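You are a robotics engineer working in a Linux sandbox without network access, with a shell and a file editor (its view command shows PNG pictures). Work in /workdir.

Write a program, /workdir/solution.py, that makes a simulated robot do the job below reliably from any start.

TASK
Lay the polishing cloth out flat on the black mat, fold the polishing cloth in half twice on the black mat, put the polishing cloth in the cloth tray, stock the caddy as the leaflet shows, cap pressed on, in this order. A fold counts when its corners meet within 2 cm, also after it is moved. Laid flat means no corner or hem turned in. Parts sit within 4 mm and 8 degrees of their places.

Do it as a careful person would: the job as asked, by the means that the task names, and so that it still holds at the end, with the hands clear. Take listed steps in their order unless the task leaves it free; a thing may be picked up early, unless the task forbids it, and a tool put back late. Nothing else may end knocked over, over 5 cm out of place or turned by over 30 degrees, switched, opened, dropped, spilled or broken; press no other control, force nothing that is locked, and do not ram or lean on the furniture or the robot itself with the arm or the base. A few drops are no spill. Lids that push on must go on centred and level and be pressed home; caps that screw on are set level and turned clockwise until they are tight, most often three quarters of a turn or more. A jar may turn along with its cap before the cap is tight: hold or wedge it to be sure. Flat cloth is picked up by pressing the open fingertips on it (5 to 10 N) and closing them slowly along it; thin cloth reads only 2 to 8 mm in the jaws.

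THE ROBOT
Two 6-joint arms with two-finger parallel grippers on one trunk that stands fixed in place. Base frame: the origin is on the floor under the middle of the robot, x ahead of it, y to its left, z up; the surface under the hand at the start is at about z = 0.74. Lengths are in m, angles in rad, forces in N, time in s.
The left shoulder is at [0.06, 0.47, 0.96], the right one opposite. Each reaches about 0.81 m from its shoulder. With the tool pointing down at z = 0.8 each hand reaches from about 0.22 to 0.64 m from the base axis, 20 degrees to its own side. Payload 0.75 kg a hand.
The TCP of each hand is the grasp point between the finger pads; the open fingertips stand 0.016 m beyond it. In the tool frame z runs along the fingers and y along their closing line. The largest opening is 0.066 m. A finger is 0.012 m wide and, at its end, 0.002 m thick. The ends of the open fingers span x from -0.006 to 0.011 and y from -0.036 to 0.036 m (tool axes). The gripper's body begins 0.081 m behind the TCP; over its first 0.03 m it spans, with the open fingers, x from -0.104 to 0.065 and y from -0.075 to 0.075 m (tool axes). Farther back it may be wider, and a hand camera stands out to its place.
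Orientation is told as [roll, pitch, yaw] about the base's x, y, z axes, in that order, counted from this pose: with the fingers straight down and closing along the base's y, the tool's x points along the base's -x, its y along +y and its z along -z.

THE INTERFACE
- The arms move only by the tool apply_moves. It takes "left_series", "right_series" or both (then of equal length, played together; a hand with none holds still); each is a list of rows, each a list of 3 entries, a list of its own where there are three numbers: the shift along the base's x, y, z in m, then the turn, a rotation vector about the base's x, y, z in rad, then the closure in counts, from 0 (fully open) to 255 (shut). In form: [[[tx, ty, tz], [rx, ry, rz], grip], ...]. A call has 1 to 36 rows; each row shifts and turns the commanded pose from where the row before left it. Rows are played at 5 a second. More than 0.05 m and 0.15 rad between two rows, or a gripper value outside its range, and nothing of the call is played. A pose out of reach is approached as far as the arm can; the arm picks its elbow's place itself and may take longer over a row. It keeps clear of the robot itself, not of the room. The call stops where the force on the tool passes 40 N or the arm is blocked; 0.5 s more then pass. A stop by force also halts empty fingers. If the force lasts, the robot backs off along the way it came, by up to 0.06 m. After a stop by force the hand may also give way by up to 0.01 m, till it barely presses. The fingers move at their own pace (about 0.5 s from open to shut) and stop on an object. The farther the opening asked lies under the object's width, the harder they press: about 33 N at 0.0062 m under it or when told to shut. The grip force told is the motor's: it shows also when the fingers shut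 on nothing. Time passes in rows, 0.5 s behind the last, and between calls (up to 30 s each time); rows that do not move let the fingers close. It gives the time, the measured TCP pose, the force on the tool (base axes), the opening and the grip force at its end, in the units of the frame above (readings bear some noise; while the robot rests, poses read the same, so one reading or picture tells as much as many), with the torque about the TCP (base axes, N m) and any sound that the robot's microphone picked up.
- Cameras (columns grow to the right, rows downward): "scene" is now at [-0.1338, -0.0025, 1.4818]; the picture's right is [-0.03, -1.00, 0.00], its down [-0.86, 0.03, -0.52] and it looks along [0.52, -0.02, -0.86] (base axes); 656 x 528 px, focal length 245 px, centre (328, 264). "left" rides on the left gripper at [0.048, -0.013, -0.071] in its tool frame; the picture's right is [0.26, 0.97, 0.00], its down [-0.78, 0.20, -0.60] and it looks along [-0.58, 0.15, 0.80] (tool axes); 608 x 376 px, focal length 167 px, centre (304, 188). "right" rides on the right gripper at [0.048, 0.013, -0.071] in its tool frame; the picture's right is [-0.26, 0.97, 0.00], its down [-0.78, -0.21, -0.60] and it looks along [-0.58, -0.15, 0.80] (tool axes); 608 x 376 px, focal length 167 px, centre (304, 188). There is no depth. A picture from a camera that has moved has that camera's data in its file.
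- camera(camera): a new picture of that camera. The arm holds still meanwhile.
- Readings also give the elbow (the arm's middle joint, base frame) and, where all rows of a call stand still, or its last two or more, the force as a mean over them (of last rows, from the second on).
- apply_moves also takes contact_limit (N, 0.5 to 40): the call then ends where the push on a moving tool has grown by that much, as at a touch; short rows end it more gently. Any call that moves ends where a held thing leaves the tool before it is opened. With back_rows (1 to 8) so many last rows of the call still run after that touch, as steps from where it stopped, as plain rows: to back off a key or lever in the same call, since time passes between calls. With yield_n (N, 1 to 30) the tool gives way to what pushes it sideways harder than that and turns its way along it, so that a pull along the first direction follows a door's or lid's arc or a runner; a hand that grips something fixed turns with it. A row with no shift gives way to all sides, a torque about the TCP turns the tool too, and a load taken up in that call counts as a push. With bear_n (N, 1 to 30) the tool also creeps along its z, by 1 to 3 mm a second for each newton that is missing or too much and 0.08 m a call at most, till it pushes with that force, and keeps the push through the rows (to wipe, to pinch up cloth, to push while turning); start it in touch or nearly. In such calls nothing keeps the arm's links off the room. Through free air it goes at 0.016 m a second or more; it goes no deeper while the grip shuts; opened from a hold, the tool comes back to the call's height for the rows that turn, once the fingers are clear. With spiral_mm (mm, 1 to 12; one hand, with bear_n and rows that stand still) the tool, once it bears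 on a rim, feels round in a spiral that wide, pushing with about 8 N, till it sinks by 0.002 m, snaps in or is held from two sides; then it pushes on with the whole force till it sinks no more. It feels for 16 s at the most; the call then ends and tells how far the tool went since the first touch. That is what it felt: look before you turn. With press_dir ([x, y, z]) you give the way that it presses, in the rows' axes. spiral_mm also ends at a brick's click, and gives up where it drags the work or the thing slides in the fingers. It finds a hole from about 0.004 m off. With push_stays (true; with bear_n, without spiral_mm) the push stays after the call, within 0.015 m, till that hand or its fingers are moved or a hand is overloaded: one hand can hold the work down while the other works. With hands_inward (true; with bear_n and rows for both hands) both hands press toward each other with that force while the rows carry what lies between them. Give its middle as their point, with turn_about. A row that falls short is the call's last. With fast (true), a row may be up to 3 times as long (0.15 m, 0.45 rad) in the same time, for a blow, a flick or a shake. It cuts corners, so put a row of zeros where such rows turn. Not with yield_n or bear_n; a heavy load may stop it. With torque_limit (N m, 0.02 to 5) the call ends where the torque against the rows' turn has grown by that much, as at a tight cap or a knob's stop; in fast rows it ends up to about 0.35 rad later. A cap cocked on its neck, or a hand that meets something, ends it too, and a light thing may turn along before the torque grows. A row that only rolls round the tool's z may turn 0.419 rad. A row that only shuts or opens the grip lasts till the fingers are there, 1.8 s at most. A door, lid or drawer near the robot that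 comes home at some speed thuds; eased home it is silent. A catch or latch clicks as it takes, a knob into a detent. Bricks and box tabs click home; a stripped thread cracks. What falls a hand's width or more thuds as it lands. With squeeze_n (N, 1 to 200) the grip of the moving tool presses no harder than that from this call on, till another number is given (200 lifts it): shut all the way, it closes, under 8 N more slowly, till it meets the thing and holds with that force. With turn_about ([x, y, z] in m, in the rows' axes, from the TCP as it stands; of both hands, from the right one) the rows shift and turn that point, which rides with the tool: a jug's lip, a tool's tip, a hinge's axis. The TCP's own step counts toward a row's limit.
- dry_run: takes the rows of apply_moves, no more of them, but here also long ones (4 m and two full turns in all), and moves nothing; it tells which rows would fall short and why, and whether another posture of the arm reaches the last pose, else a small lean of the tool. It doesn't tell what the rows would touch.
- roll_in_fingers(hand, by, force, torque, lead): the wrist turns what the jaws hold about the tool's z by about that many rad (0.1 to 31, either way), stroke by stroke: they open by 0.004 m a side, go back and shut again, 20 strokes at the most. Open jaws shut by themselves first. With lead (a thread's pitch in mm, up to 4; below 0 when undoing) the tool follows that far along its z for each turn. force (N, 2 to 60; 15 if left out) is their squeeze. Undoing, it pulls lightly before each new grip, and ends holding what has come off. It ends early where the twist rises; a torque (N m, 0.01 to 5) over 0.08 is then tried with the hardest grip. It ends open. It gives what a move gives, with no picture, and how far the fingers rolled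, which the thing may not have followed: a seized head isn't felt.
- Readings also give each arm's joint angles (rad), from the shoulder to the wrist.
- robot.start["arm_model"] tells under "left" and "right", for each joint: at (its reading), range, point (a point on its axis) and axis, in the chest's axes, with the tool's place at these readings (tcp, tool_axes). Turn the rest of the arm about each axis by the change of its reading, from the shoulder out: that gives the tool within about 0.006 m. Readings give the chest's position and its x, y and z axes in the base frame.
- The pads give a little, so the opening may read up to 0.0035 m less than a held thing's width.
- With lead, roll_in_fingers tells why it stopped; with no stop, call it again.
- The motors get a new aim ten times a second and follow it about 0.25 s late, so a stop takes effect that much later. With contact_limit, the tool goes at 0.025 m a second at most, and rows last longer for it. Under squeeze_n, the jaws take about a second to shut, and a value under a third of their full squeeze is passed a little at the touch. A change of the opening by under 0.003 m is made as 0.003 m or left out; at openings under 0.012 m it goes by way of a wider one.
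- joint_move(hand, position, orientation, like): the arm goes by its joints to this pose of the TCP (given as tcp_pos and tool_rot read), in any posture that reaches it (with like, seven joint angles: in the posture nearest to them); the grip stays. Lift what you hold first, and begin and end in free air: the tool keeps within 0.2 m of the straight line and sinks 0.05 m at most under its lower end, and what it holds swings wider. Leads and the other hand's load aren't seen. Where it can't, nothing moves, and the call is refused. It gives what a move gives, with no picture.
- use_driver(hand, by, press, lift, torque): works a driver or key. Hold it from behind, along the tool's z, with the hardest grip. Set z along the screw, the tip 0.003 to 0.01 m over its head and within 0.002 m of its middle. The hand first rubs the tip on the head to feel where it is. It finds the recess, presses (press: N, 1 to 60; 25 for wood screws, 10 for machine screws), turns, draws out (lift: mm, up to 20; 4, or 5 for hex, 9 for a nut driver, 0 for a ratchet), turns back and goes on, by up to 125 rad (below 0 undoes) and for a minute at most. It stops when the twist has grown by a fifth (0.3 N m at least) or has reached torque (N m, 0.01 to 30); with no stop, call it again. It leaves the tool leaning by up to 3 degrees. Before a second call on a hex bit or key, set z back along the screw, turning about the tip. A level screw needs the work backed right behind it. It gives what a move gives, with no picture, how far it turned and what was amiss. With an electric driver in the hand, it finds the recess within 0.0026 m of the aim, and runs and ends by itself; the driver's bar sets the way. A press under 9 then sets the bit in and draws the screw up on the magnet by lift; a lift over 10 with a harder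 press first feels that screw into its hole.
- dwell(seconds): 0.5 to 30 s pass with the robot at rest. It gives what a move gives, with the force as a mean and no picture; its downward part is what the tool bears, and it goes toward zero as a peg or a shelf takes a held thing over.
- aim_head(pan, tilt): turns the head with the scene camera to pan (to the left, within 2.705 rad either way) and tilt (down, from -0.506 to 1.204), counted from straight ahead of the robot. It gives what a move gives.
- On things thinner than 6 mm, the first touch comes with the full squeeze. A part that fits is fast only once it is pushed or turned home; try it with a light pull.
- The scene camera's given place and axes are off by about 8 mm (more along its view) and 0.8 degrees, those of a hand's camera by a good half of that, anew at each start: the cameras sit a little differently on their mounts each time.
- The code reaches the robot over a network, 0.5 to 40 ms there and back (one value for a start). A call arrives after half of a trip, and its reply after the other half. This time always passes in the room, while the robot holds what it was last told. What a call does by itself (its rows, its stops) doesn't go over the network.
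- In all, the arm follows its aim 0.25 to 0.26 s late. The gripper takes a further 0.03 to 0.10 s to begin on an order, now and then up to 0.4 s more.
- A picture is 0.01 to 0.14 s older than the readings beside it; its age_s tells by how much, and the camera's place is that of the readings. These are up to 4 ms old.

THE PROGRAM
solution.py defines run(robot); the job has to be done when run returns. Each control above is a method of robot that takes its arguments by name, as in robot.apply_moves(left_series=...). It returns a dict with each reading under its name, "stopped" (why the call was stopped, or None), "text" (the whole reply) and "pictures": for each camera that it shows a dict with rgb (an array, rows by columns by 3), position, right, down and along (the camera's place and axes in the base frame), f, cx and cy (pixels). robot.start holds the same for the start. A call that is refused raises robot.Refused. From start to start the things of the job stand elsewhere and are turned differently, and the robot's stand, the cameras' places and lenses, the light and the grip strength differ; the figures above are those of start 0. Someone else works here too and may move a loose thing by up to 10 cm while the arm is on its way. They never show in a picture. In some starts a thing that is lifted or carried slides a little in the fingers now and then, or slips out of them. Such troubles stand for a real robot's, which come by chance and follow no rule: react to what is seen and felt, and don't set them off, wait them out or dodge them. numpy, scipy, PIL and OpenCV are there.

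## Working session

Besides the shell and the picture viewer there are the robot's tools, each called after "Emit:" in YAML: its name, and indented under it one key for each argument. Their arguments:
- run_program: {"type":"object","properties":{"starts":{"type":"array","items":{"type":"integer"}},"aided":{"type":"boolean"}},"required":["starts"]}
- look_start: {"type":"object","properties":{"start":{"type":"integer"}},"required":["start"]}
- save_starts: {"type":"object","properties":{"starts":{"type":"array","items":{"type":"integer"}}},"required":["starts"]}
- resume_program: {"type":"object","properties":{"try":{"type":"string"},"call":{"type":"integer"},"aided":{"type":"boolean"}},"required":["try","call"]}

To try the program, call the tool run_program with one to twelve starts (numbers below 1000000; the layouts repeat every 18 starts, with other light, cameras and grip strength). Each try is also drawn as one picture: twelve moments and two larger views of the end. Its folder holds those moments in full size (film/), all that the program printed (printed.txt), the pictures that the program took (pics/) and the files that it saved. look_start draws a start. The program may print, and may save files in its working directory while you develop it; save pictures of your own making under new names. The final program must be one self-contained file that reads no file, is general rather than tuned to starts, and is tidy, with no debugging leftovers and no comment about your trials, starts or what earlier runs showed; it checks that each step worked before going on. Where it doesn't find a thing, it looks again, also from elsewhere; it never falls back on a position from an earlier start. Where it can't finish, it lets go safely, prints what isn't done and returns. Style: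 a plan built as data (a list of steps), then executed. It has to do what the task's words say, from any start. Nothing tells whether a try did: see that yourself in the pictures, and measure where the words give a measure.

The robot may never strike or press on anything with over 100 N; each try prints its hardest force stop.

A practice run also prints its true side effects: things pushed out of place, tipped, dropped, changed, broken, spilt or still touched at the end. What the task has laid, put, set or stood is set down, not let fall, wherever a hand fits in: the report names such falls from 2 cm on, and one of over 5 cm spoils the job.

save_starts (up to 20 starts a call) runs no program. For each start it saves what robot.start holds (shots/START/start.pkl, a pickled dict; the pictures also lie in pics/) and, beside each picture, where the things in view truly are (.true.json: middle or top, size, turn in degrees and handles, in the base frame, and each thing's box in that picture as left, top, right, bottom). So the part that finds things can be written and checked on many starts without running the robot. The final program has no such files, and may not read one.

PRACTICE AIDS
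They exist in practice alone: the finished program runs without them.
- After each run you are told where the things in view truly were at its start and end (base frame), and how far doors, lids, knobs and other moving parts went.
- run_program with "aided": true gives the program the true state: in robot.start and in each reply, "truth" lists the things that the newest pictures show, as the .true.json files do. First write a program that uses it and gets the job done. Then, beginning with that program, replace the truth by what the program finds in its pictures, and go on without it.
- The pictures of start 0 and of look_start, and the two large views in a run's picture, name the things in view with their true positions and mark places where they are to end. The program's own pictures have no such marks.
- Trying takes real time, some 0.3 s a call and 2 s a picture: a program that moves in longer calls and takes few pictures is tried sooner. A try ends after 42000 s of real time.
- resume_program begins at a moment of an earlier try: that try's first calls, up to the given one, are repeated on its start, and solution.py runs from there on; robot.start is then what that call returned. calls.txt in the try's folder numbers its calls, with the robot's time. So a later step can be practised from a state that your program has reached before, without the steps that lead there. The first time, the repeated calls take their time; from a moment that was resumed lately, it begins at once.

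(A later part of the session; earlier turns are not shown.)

View /workdir/v/a.png

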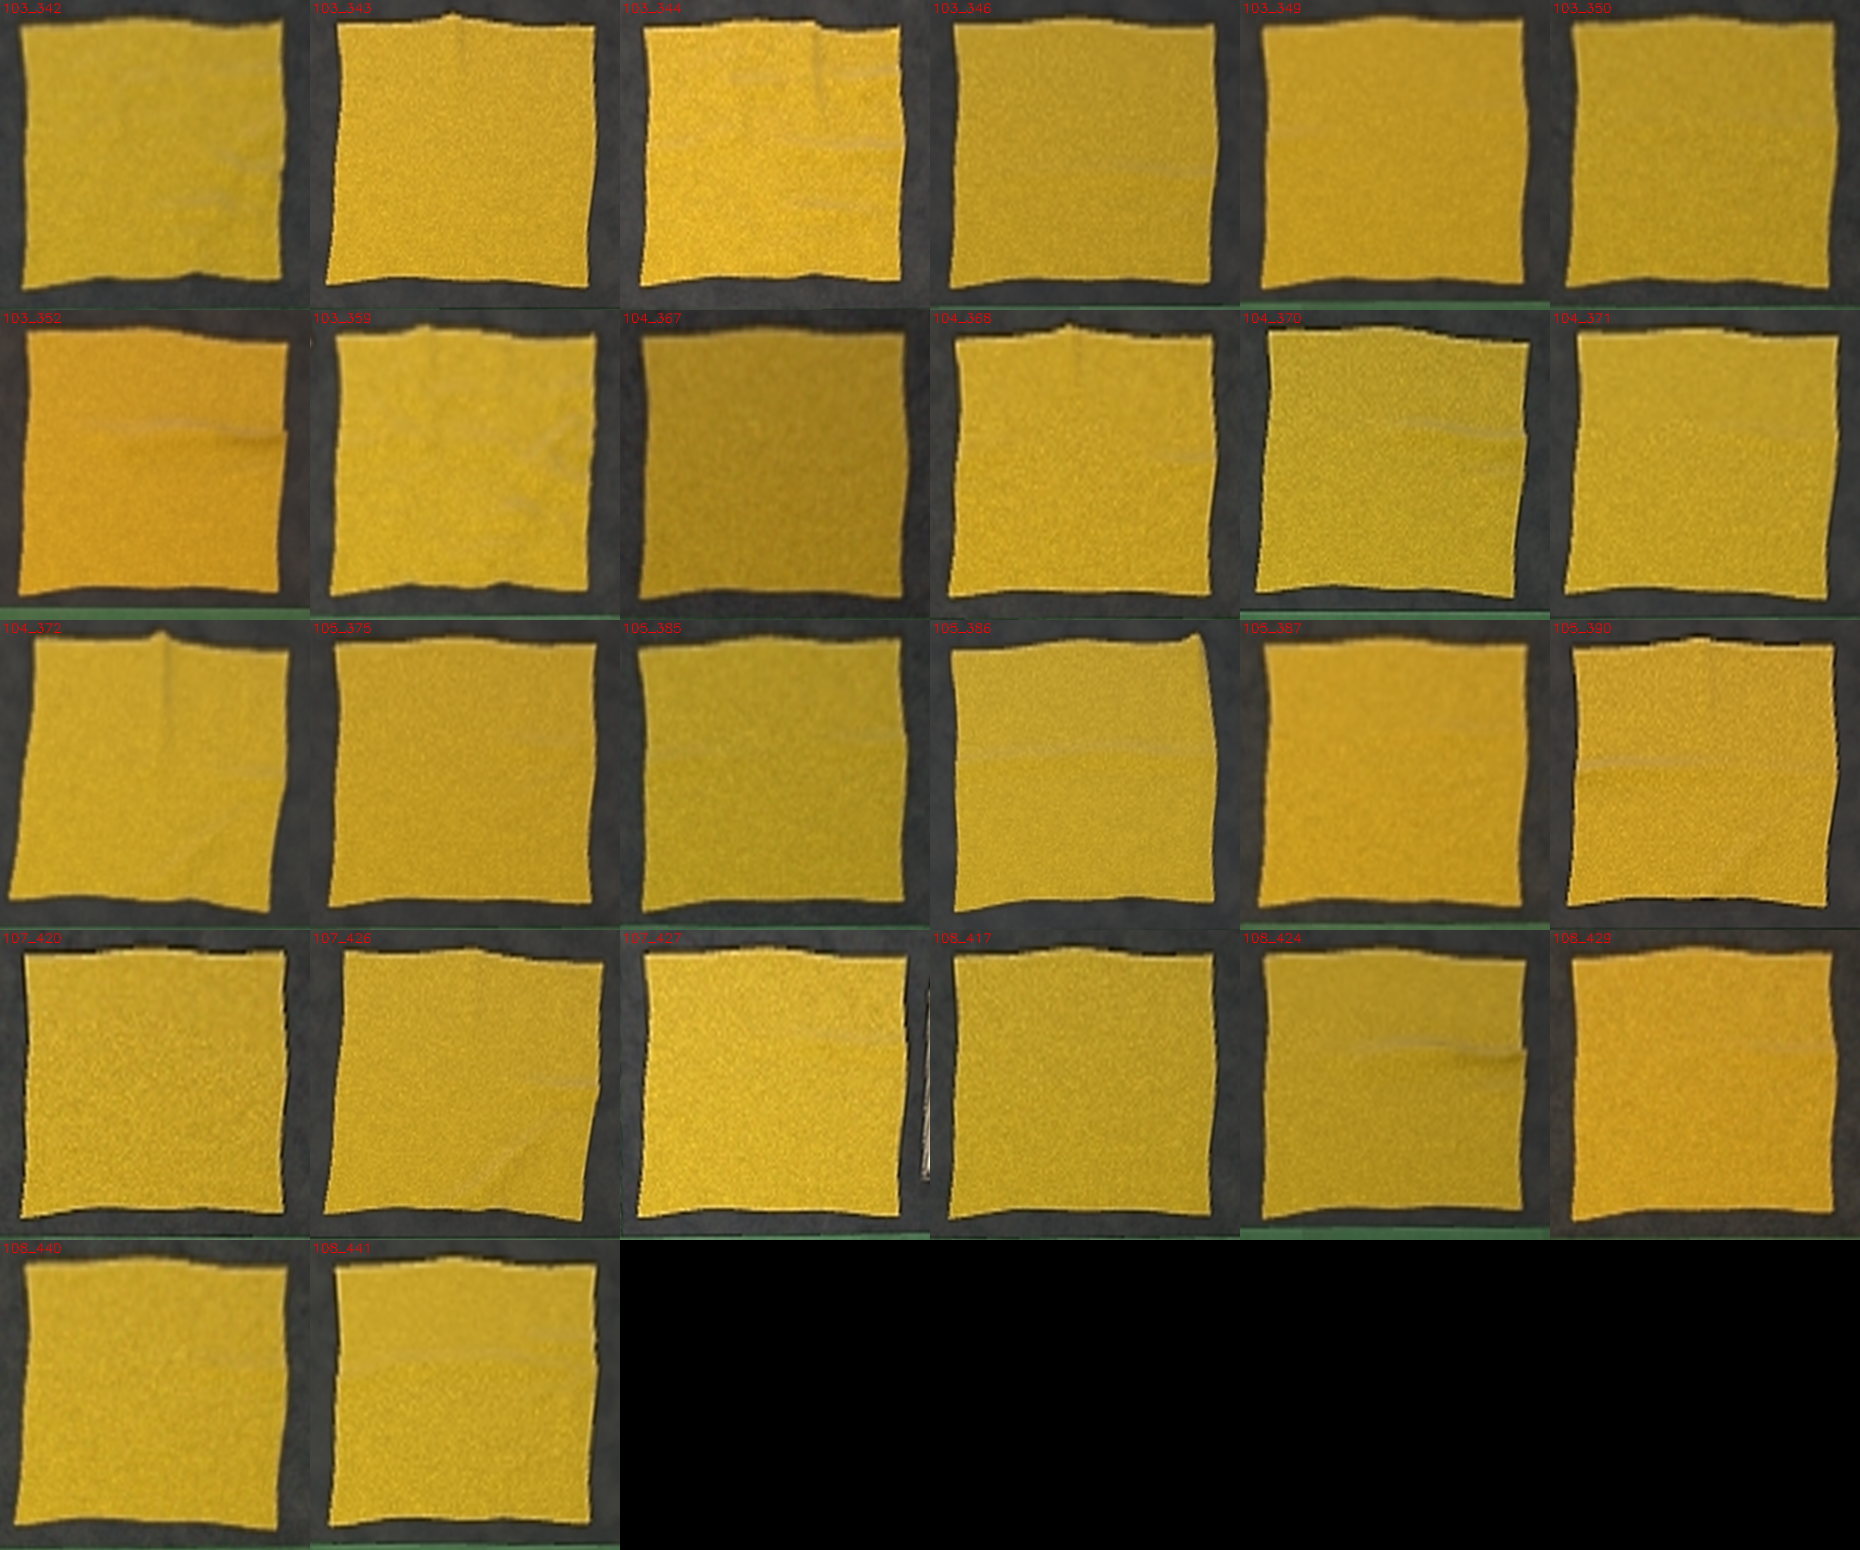

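```bash
cd /workdir; ls; ls dev dev/src; wc -l dev/src/*
```

```text
dev
pics
runs
shots
solution.py
start0
v
dev:
build.py
c1.py
c10.py
c11.py
c12.py
c13.py
c2.py
c3.py
c4.py
c5.py
c6.py
c7.py
c8.py
c9.py
c9b.py
cl.py
cz.py
dbg.py
ha.py
hb.py
hc.py
hd.py
hl.py
hs.py
lib.py
mh.py
mix.py
old
p1.py
p2.py
p3.py
p4.py
p5.py
p6.py
p7.py
p8.py
p9.py
poses.pkl
q1.py
q2.py
q3.py
q4.py
q5.py
q6.py
q7.py
q8.py
q9.py
r1.py
r10.py
r11.py
r2.py
r3.py
r4.py
r5.py
r6.py
r7.py
r8.py
r9.py
s1.py
s2.py
s3.py
sheet.py
so.py
src
st.py
sv.py
t1.py
t2.py
t3.py
t4.py
t5.py
t6.py
tv.py
vw.py
x1.py
x10.py
x11.py
x12.py
x13.py
x14.py
x15.py
x16.py
x17.py
x18.py
x19.py
x2.py
x20.py
x21.py
x22.py
x23.py
x24.py
x25.py
x26.py
x27.py
x28.py
x29.py
x3.py
x30.py
x31.py
x32.py
x33.py
x34.py
x35.py
x36.py
x37.py
x38.py
x39.py
x4.py
x40.py
x41.py
x42.py
x43.py
x44.py
x45.py
x46.py
x47.py
x48.py
x5.py
x6.py
x7.py
x8.py
x9.py
xc.py
xf.py
xh.py
xu.py
y1.py
y2.py
y3.py
y4.py
yc.py
zl.py
zoom.py

dev/src:
00_base.py
10_arm.py
20_calib.py
25_survey.py
30_see.py
40_cloth.py
45_fold.py
50_things.py
55_plan.py
60_stock.py
65_caddy.py
70_run.py
    84 dev/src/00_base.py
   327 dev/src/10_arm.py
   206 dev/src/20_calib.py
    95 dev/src/25_survey.py
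   146 dev/src/30_see.py
   242 dev/src/40_cloth.py
   310 dev/src/45_fold.py
   259 dev/src/50_things.py
   131 dev/src/55_plan.py
   285 dev/src/60_stock.py
    75 dev/src/65_caddy.py
    69 dev/src/70_run.py
  2229 total
```

```bash
cd /workdir; cat dev/src/00_base.py dev/src/10_arm.py
```

```text
"""Fold the polishing cloth, put it in its tray and stock the cleaning caddy."""
import itertools
from dataclasses import dataclass
from functools import partial
from operator import itemgetter
from typing import Callable

import cv2
import numpy as np
from scipy import ndimage
from scipy.optimize import least_squares
from scipy.spatial.transform import Rotation

TABLE = 0.74
MAT_TOP = TABLE + 0.002
MAT_SIDE = 0.42
UP = np.array([0.0, 0.0, 1.0])
HANDS = ("left", "right")
first_item = itemgetter(0)


class Failed(Exception):
    """A step that did not work."""


# ---------------------------------------------------------------- geometry

def rot_z(a):
    c, s = np.cos(a), np.sin(a)
    return np.array([[c, -s, 0.0], [s, c, 0.0], [0.0, 0.0, 1.0]])


def rot_y(a):
    c, s = np.cos(a), np.sin(a)
    return np.array([[c, 0.0, s], [0.0, 1.0, 0.0], [-s, 0.0, c]])


def turn(vector):
    return cv2.Rodrigues(np.asarray(vector, float))[0]


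def turn_vector(matrix):
    return Rotation.from_matrix(matrix).as_rotvec()


def unit(v):
    v = np.asarray(v, float)
    return v / max(np.linalg.norm(v), 1e-12)


def wrap(a):
    return (a + np.pi) % (2 * np.pi) - np.pi


def bearing(v):
    return np.arctan2(v[1], v[0])


def heading(a):
    return np.array([np.cos(a), np.sin(a), 0.0])


def quarters(yaw):
    """The four ways of a square turned by `yaw`: back, right, ahead, left."""
    return np.array([heading(yaw + k * np.pi / 2) for k in (2, 3, 0, 1)])


def at_height(p, z):
    return np.array([p[0], p[1], z])


def apart(a, b):
    """Level distance of two places."""
    return float(np.hypot(a[0] - b[0], a[1] - b[1]))


FINGERS_DOWN = np.diag([-1.0, 1.0, -1.0])


def tool_axes(yaw, lean=0.0):
    """Fingers closing level, across the way `yaw`, and leaning that way by `lean`."""
    return rot_z(yaw) @ rot_y(-lean) @ FINGERS_DOWN


# ---------------------------------------------------------------- arms

UPPER_ARM = np.array([0.05955, 0.0, 0.3])
FOREARM = 0.3
HAND_LENGTH = 0.1997
JOINT_LOW = np.array([-3.0, -1.75, 0.36, -3.0, -1.75, -2.98])
JOINT_HIGH = np.array([3.0, 1.19, 3.04, 3.0, 2.12, 2.98])
JOINT_PLAY = np.array([2.0, 8.5, 6.0, 1.0, 2.0, 3.5]) * 1e-3
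JOINT_STIFFNESS = np.array([90.0, 205.0, 265.0, 45.0, 105.0, 20.0])
ARM_ERROR_SPREAD = np.r_[[0.008] * 3, [0.006] * 2, 0.015, 0.008, 0.008, [0.04] * 3,
                         [0.006] * 3, [0.006] * 3]
NO_ERROR = np.zeros(len(ARM_ERROR_SPREAD))
OPENING = 0.066
FINGERTIP = np.array([0.0035, 0.0, 0.016])
# The hand as balls in the tool's frame: x, y, z, radius. A finger's y counts from its pad.
FINGER_BALLS = np.array([[0.003, 0.001, 0.011, 0.005], [0.003, 0.004, -0.002, 0.007],
                         [0.002, 0.008, -0.020, 0.011], [0.0, 0.013, -0.042, 0.018],
                         [0.0, 0.016, -0.066, 0.022]])
HAND_BALLS = np.array([[0.0, 0.048, -0.100, 0.030], [0.0, -0.048, -0.100, 0.030],
                       [0.0, 0.0, -0.105, 0.038], [0.052, 0.0, -0.078, 0.022],
                       [-0.050, 0.0, -0.135, 0.030], [-0.095, 0.012, -0.125, 0.032],
                       [-0.095, -0.012, -0.125, 0.032], [0.0, 0.0, -0.150, 0.040]])


def read_axes(angles):
    return Rotation.from_euler("xyz", angles).as_matrix() @ FINGERS_DOWN


def picture_axes(picture):
    u, _, v = np.linalg.svd(np.stack([picture["right"], picture["down"], picture["along"]], 1))
    return u @ v


class Arm:
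    """Kinematics of one arm. `error` holds the shoulder's shift and tilt, the joints'
    offsets and the shift and turn of the camera's mount."""

    def __init__(self, name, start):
        self.name = name
        self.side = 1 if name == "left" else -1
        self.shoulder = np.add(start["chest position"], start["arm_model"][name]["point"][1])
        self.error = NO_ERROR
        self.lead = np.zeros(6)
        self.push = np.zeros(6)
        self.grip = 0
        self.read(start)
        picture = start["pictures"][name]
        place, axes = self.forward(self.joints, NO_ERROR)
        self.mount = axes.T @ (picture["position"] - place), axes.T @ picture_axes(picture)

    def read(self, reply):
        q, s = reply[self.name + "_joint angles"], -self.side
        self.joints = self.refine(np.array([s * q[0], q[1], q[3], s * q[4], q[5], s * q[6]]),
                                  reply[self.name + "_tcp_pos"],
                                  read_axes(reply[self.name + "_tool_rot"]))
        self.width = reply[self.name + "_width"]
        self.force = np.array(reply[self.name + "_contact_force"])

    def refine(self, joints, place, axes):
        """Coarse joint readings, sharpened by the pose read with them."""
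        def miss(q):
            p, r = self.forward(q, NO_ERROR)
            return np.r_[p - place, 0.2 * turn_vector(r @ axes.T)]
        now = miss(joints)
        slope = np.stack([(miss(joints + d) - now) / 1e-5 for d in 1e-5 * np.eye(6)], 1)
        return joints - np.linalg.solve(slope.T @ slope + 1e-3 * np.eye(6), slope.T @ now)

    def chain(self, joints, error=None):
        """Elbow, wrist and the tool's axes."""
        e = self.error if error is None else error
        q = joints + e[5:11]
        waist = turn([e[3], e[4], 0.0]) @ rot_z(q[0])
        elbow = self.shoulder + e[:3] + waist @ rot_y(q[1]) @ UPPER_ARM
        forearm = waist @ rot_y(q[1] + q[2])
        axes = forearm @ rot_z(q[3]) @ rot_y(q[4]) @ rot_z(q[5])
        return elbow, elbow + FOREARM * forearm[:, 2], axes

    def forward(self, joints, error=None):
        _, wrist, axes = self.chain(joints, error)
        return wrist + HAND_LENGTH * axes[:, 2], axes

    def camera_pose(self, joints, error=None):
        e = self.error if error is None else error
        place, axes = self.forward(joints, e)
        return place + axes @ (self.mount[0] + e[11:14]), axes @ turn(e[14:17]) @ self.mount[1]

    def inverse(self, place, axes, near=None):
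        """Joint readings for a true pose, the wrist unrolled or else nearest to `near`."""
        e = self.error
        base = turn([e[3], e[4], 0.0])
        wrist = base.T @ (place - HAND_LENGTH * axes[:, 2] - self.shoulder - e[:3])
        upper, span = np.linalg.norm(UPPER_ARM), np.linalg.norm(wrist)
        cosine = (span ** 2 - upper ** 2 - FOREARM ** 2) / (2 * upper * FOREARM)
        if abs(cosine) >= 1:
            return None
        bend, crook = np.arccos(cosine), np.arctan2(UPPER_ARM[0], UPPER_ARM[2])
        waist = bearing(wrist)
        lift = (np.arctan2(np.hypot(wrist[0], wrist[1]), wrist[2]) - crook
                - np.arctan2(FOREARM * np.sin(bend), upper + FOREARM * cosine))
        m = (base @ rot_z(waist) @ rot_y(lift + bend + crook)).T @ axes
        roll, pitch = np.arctan2(m[1, 2], m[0, 2]), np.arccos(np.clip(m[2, 2], -1, 1))
        options = []
        for r, p in ((roll, pitch), (wrap(roll + np.pi), -pitch)):
            rest = (rot_z(r) @ rot_y(p)).T @ m
            options.append(np.array([waist, lift, bend + crook, r, p, bearing(rest[:, 0])]) - e[5:11])
        best = min(options, key=lambda q: abs(q[3] - (0.0 if near is None else near[3])))
        return best if (best > JOINT_LOW).all() and (best < JOINT_HIGH).all() else None

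    @property
    def pose(self):
        return self.forward(self.joints)

    @property
    def place(self):
        return self.pose[0]

    @property
    def tip(self):
        place, axes = self.pose
        return place + axes @ FINGERTIP

    def give(self, force, offset):
        """How far the soft joints give when the tool's point `offset` pushes with `force`."""
        poses = [self.forward(self.joints + d) for d in np.r_[np.zeros((1, 6)), 1e-5 * np.eye(6)]]
        points = np.array([place + axes @ offset for place, axes in poses])
        return (points[1:] - points[0]) @ force / 1e-5 / JOINT_STIFFNESS

    def balls(self, joints, width):
        """Middles and radii of balls that fill the fingers, the hand and the forearm."""
        elbow, wrist, axes = self.chain(joints)
        finger = FINGER_BALLS + [0.0, width / 2, 0.0, 0.0]
        hand = np.r_[finger, finger * [1, -1, 1, 1], HAND_BALLS]
        middles = wrist + (hand[:, :3] + [0.0, 0.0, HAND_LENGTH]) @ axes.T
        return np.r_[middles, np.linspace(wrist, elbow, 6)], np.r_[hand[:, 3], [0.05] * 6]

    def outward(self, place):
        return bearing(np.asarray(place)[:2] - self.shoulder[:2])

    def strain(self, pose):
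        """Grows as a pose nears full stretch, a straight wrist or a joint's end."""
        q = self.inverse(*pose)
        if q is None or q[2] < 0.42:
            return np.inf
        return (4 * max(0.0, 0.75 - q[2]) + 4 * max(0.0, 0.4 - q[4]) + 0.2 * abs(q[3])
                + max(0.0, abs(q[5]) - 2.2))

    def within_reach(self, point, axes, offset=FINGERTIP):
        """The pose with the tool's point `offset` at `point`, leaning outward if it has to."""
        hinge = np.cross(heading(self.outward(point)), UP)
        for elbow, lean in itertools.product((0.55, 0.4), np.arange(0.0, 1.0, 0.03)):
            leaning = turn(lean * hinge) @ axes
            joints = self.inverse(point - leaning @ offset, leaning)
            if joints is not None and joints[2] > elbow:
                return point - leaning @ offset, leaning
        raise Failed(f"a place is out of the {self.name} arm's reach")


def gap_between(a, b):
    """The least gap of two sets of balls."""
    return float((np.linalg.norm(a[0][:, None] - b[0], axis=2) - a[1][:, None] - b[1]).min())


def closure(width):
    return int(round(np.clip(255 * (1 - width / OPENING), 0, 255)))


def blend(a, b, share):
    return a[0] + share * (b[0] - a[0]), turn(share * turn_vector(b[1] @ a[1].T)) @ a[1]


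def steps_between(a, b, pace):
    """Rows needed from one pose to the next at `pace` metres a row."""
    spin = np.linalg.norm(turn_vector(b[1] @ a[1].T))
    return max(np.linalg.norm(b[0] - a[0]) / pace, spin / min(0.11, 6 * pace))


class Rig:
    """The robot, moved in true poses."""

    def __init__(self, robot):
        self.robot = robot
        self.arms = {name: Arm(name, robot.start) for name in HANDS}
        self.left, self.right = self.arms["left"], self.arms["right"]
        self.scene_error = np.zeros(6)
        self.snaps = 0

    def call(self, control, **arguments):
        try:
            reply = getattr(self.robot, control)(**arguments)
        except self.robot.Refused as refusal:
            raise Failed(f"the robot refused a move ({refusal})") from None
        self.snaps += "snap" in reply["text"].partition("heard:")[2].partition("\n")[0]
        for arm in self.arms.values():
            arm.read(reply)
            if reply["stopped"]:
                arm.push, arm.lead = np.zeros(6), np.zeros(6)
        return reply

    def rows(self, arm, path):
        """Rows along a joint path, led by the joints' friction."""
        rows, before = [], arm.joints
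        aim = arm.forward(before + arm.lead, NO_ERROR)
        for joints in path:
            arm.lead = np.clip(arm.lead + 8 * (joints - before), -JOINT_PLAY, JOINT_PLAY)
            place, axes = arm.forward(joints + arm.lead, NO_ERROR)
            shift, spin = place - aim[0], turn_vector(axes @ aim[1].T)
            share = min(1.0, 0.0495 / (np.linalg.norm(shift) + 1e-9),
                        0.148 / (np.linalg.norm(spin) + 1e-9))
            rows.append([(share * shift).tolist(), (share * spin).tolist(), arm.grip])
            aim, before = (aim[0] + share * shift, turn(share * spin) @ aim[1]), joints
        return rows

    def play(self, paths, **options):
        """Runs joint paths of equal length; tells why they were stopped, if they were."""
        series = {arm.name + "_series": self.rows(arm, path) for arm, path in paths.items()}
        for first in range(0, len(next(iter(series.values()))), 36):
            part = {name: rows[first:first + 36] for name, rows in series.items()}
            stopped = self.call("apply_moves", **part, **options)["stopped"]
            if stopped:
                return stopped
        return None

    def follow(self, routes, pace=0.025, **options):
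        """Straight lines through each arm's poses, the arms keeping in step."""
        poses = {arm: [arm.pose] + list(route) for arm, route in routes.items()}
        paths = {arm: [arm.joints] for arm in routes}
        for leg in range(len(next(iter(routes.values())))):
            count = max(steps_between(p[leg], p[leg + 1], pace) for p in poses.values())
            count = max(1, int(np.ceil(count - 0.05)))
            for (arm, p), k in itertools.product(poses.items(), range(1, count + 1)):
                joints = arm.inverse(*blend(p[leg], p[leg + 1], k / count), near=paths[arm][-1])
                if joints is None and k == count:
                    raise Failed(f"a place is out of the {arm.name} arm's reach")
                paths[arm].append(paths[arm][-1] if joints is None else joints)
        return self.play({arm: path[1:] for arm, path in paths.items()}, **options)

    def settle(self, goals, within=0.001, tries=4):
        """Corrects what the soft joints have left undone."""
        for _ in range(tries):
            off = {arm: [goal] for arm, goal in goals.items()
                   if steps_between(arm.pose, goal, within) > 1}
            if not off or self.follow(off):
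                break

    def swing(self, goals, pace=0.04):
        """Goes by the joints, through free air."""
        ends = {arm: arm.inverse(*goal) for arm, goal in goals.items()}
        if any(end is None for end in ends.values()):
            raise Failed("a place is out of reach")
        plain = {arm: end for arm, end in ends.items() if min(arm.joints[4], end[4]) > 0.12}
        count = 1
        for arm, end in plain.items():
            poses = [arm.forward(q) for q in np.linspace(arm.joints, end, 9)]
            longest = max(steps_between(a, b, pace) for a, b in zip(poses, poses[1:]))
            count = max(count, int(np.ceil(8 * longest)))
        if plain and self.play({arm: np.linspace(arm.joints, end, count + 1)[1:] for arm, end in plain.items()}):
            raise Failed("a hand was stopped on its way")
        for arm, end in ends.items():
            if arm not in plain or np.abs(arm.joints - end).max() > 0.3:
                self.take_posture(arm, end)

    def take_posture(self, arm, joints):
        place, axes = arm.forward(joints, NO_ERROR)
        q, s, before = joints.tolist(), -arm.side, arm.joints
        self.call("joint_move", hand=arm.name, position=place.tolist(),
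                  orientation=Rotation.from_matrix(axes @ FINGERS_DOWN).as_euler("xyz").tolist(),
                  like=[s * q[0], q[1], 0.0, q[2], s * q[3], q[4], s * q[5]])
        arm.lead = JOINT_PLAY * np.sign(joints - before)
        if np.linalg.norm(arm.place - arm.forward(joints)[0]) > 0.04:
            raise Failed(f"the {arm.name} arm did not arrive")

    def stand(self, closures, **options):
        """Rows that only work the fingers."""
        series = {}
        for arm, values in closures.items():
            series[arm.name + "_series"] = [[[0, 0, 0], [0, 0, 0], int(v)] for v in values]
            arm.grip = int(values[-1])
        return self.call("apply_moves", **series, **options)

    def bear(self, forces, offset=FINGERTIP):
        """Aims the joints so far beyond where they are that the tools push straight, without drift."""
        series = {}
        for arm, force in forces.items():
            push = arm.give(force, offset)
            old, new = (arm.forward(arm.joints + q, NO_ERROR) for q in (arm.push, push))
            count = int(np.ceil(steps_between(old, new, 0.006))) + 1
            row = [((new[0] - old[0]) / count).tolist(), (turn_vector(new[1] @ old[1].T) / count).tolist(), arm.grip]
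            series[arm], arm.push = [row] * count, push
        length = max(map(len, series.values())) + 2
        return self.call("apply_moves", **{
            arm.name + "_series": rows + [[[0, 0, 0], [0, 0, 0], arm.grip]] * (length - len(rows))
            for arm, rows in series.items()})["stopped"]

    def press(self, arms, force, offset=FINGERTIP):
        """Comes down from just above a surface till each tool bears on it with about `force`."""
        asked = dict.fromkeys(arms, 0.0)
        missing = dict.fromkeys(arms, force + 2.0)
        for _ in range(6):
            asked = {arm: asked[arm] + missing[arm] for arm in missing}
            if self.bear({arm: -value * UP for arm, value in asked.items()}, offset):
                raise Failed("a hand struck something")
            missing = {arm: force - arm.force[2] for arm in asked if abs(force - arm.force[2]) > 0.2 * force}
            if not missing:
                break

    def ease(self, arms):
        self.bear({arm: np.zeros(3) for arm in arms})

    def nudge(self, shifts, closures=None, rows=2):
        """Shifts the commanded poses, whatever the hands touch, while the fingers go to `closures`."""
        series = {}
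        for arm, shift in shifts.items():
            last = arm.grip if closures is None else closures
            grips, arm.grip = np.linspace(arm.grip, last, rows + 1)[1:], last
            series[arm.name + "_series"] = [[(shift / rows).tolist(), [0, 0, 0], int(g)] for g in grips]
        return self.call("apply_moves", **series)["stopped"]

    def open_to(self, arms, width):
        self.stand({arm: [closure(width)] * 2 for arm in arms})

    def look(self, arm=None):
        """A picture from a hand's camera, or else from the head's."""
        name = arm.name if arm else "scene"
        picture = self.robot.camera(camera=name)["pictures"][name]
        return View(self, arm, picture)
```

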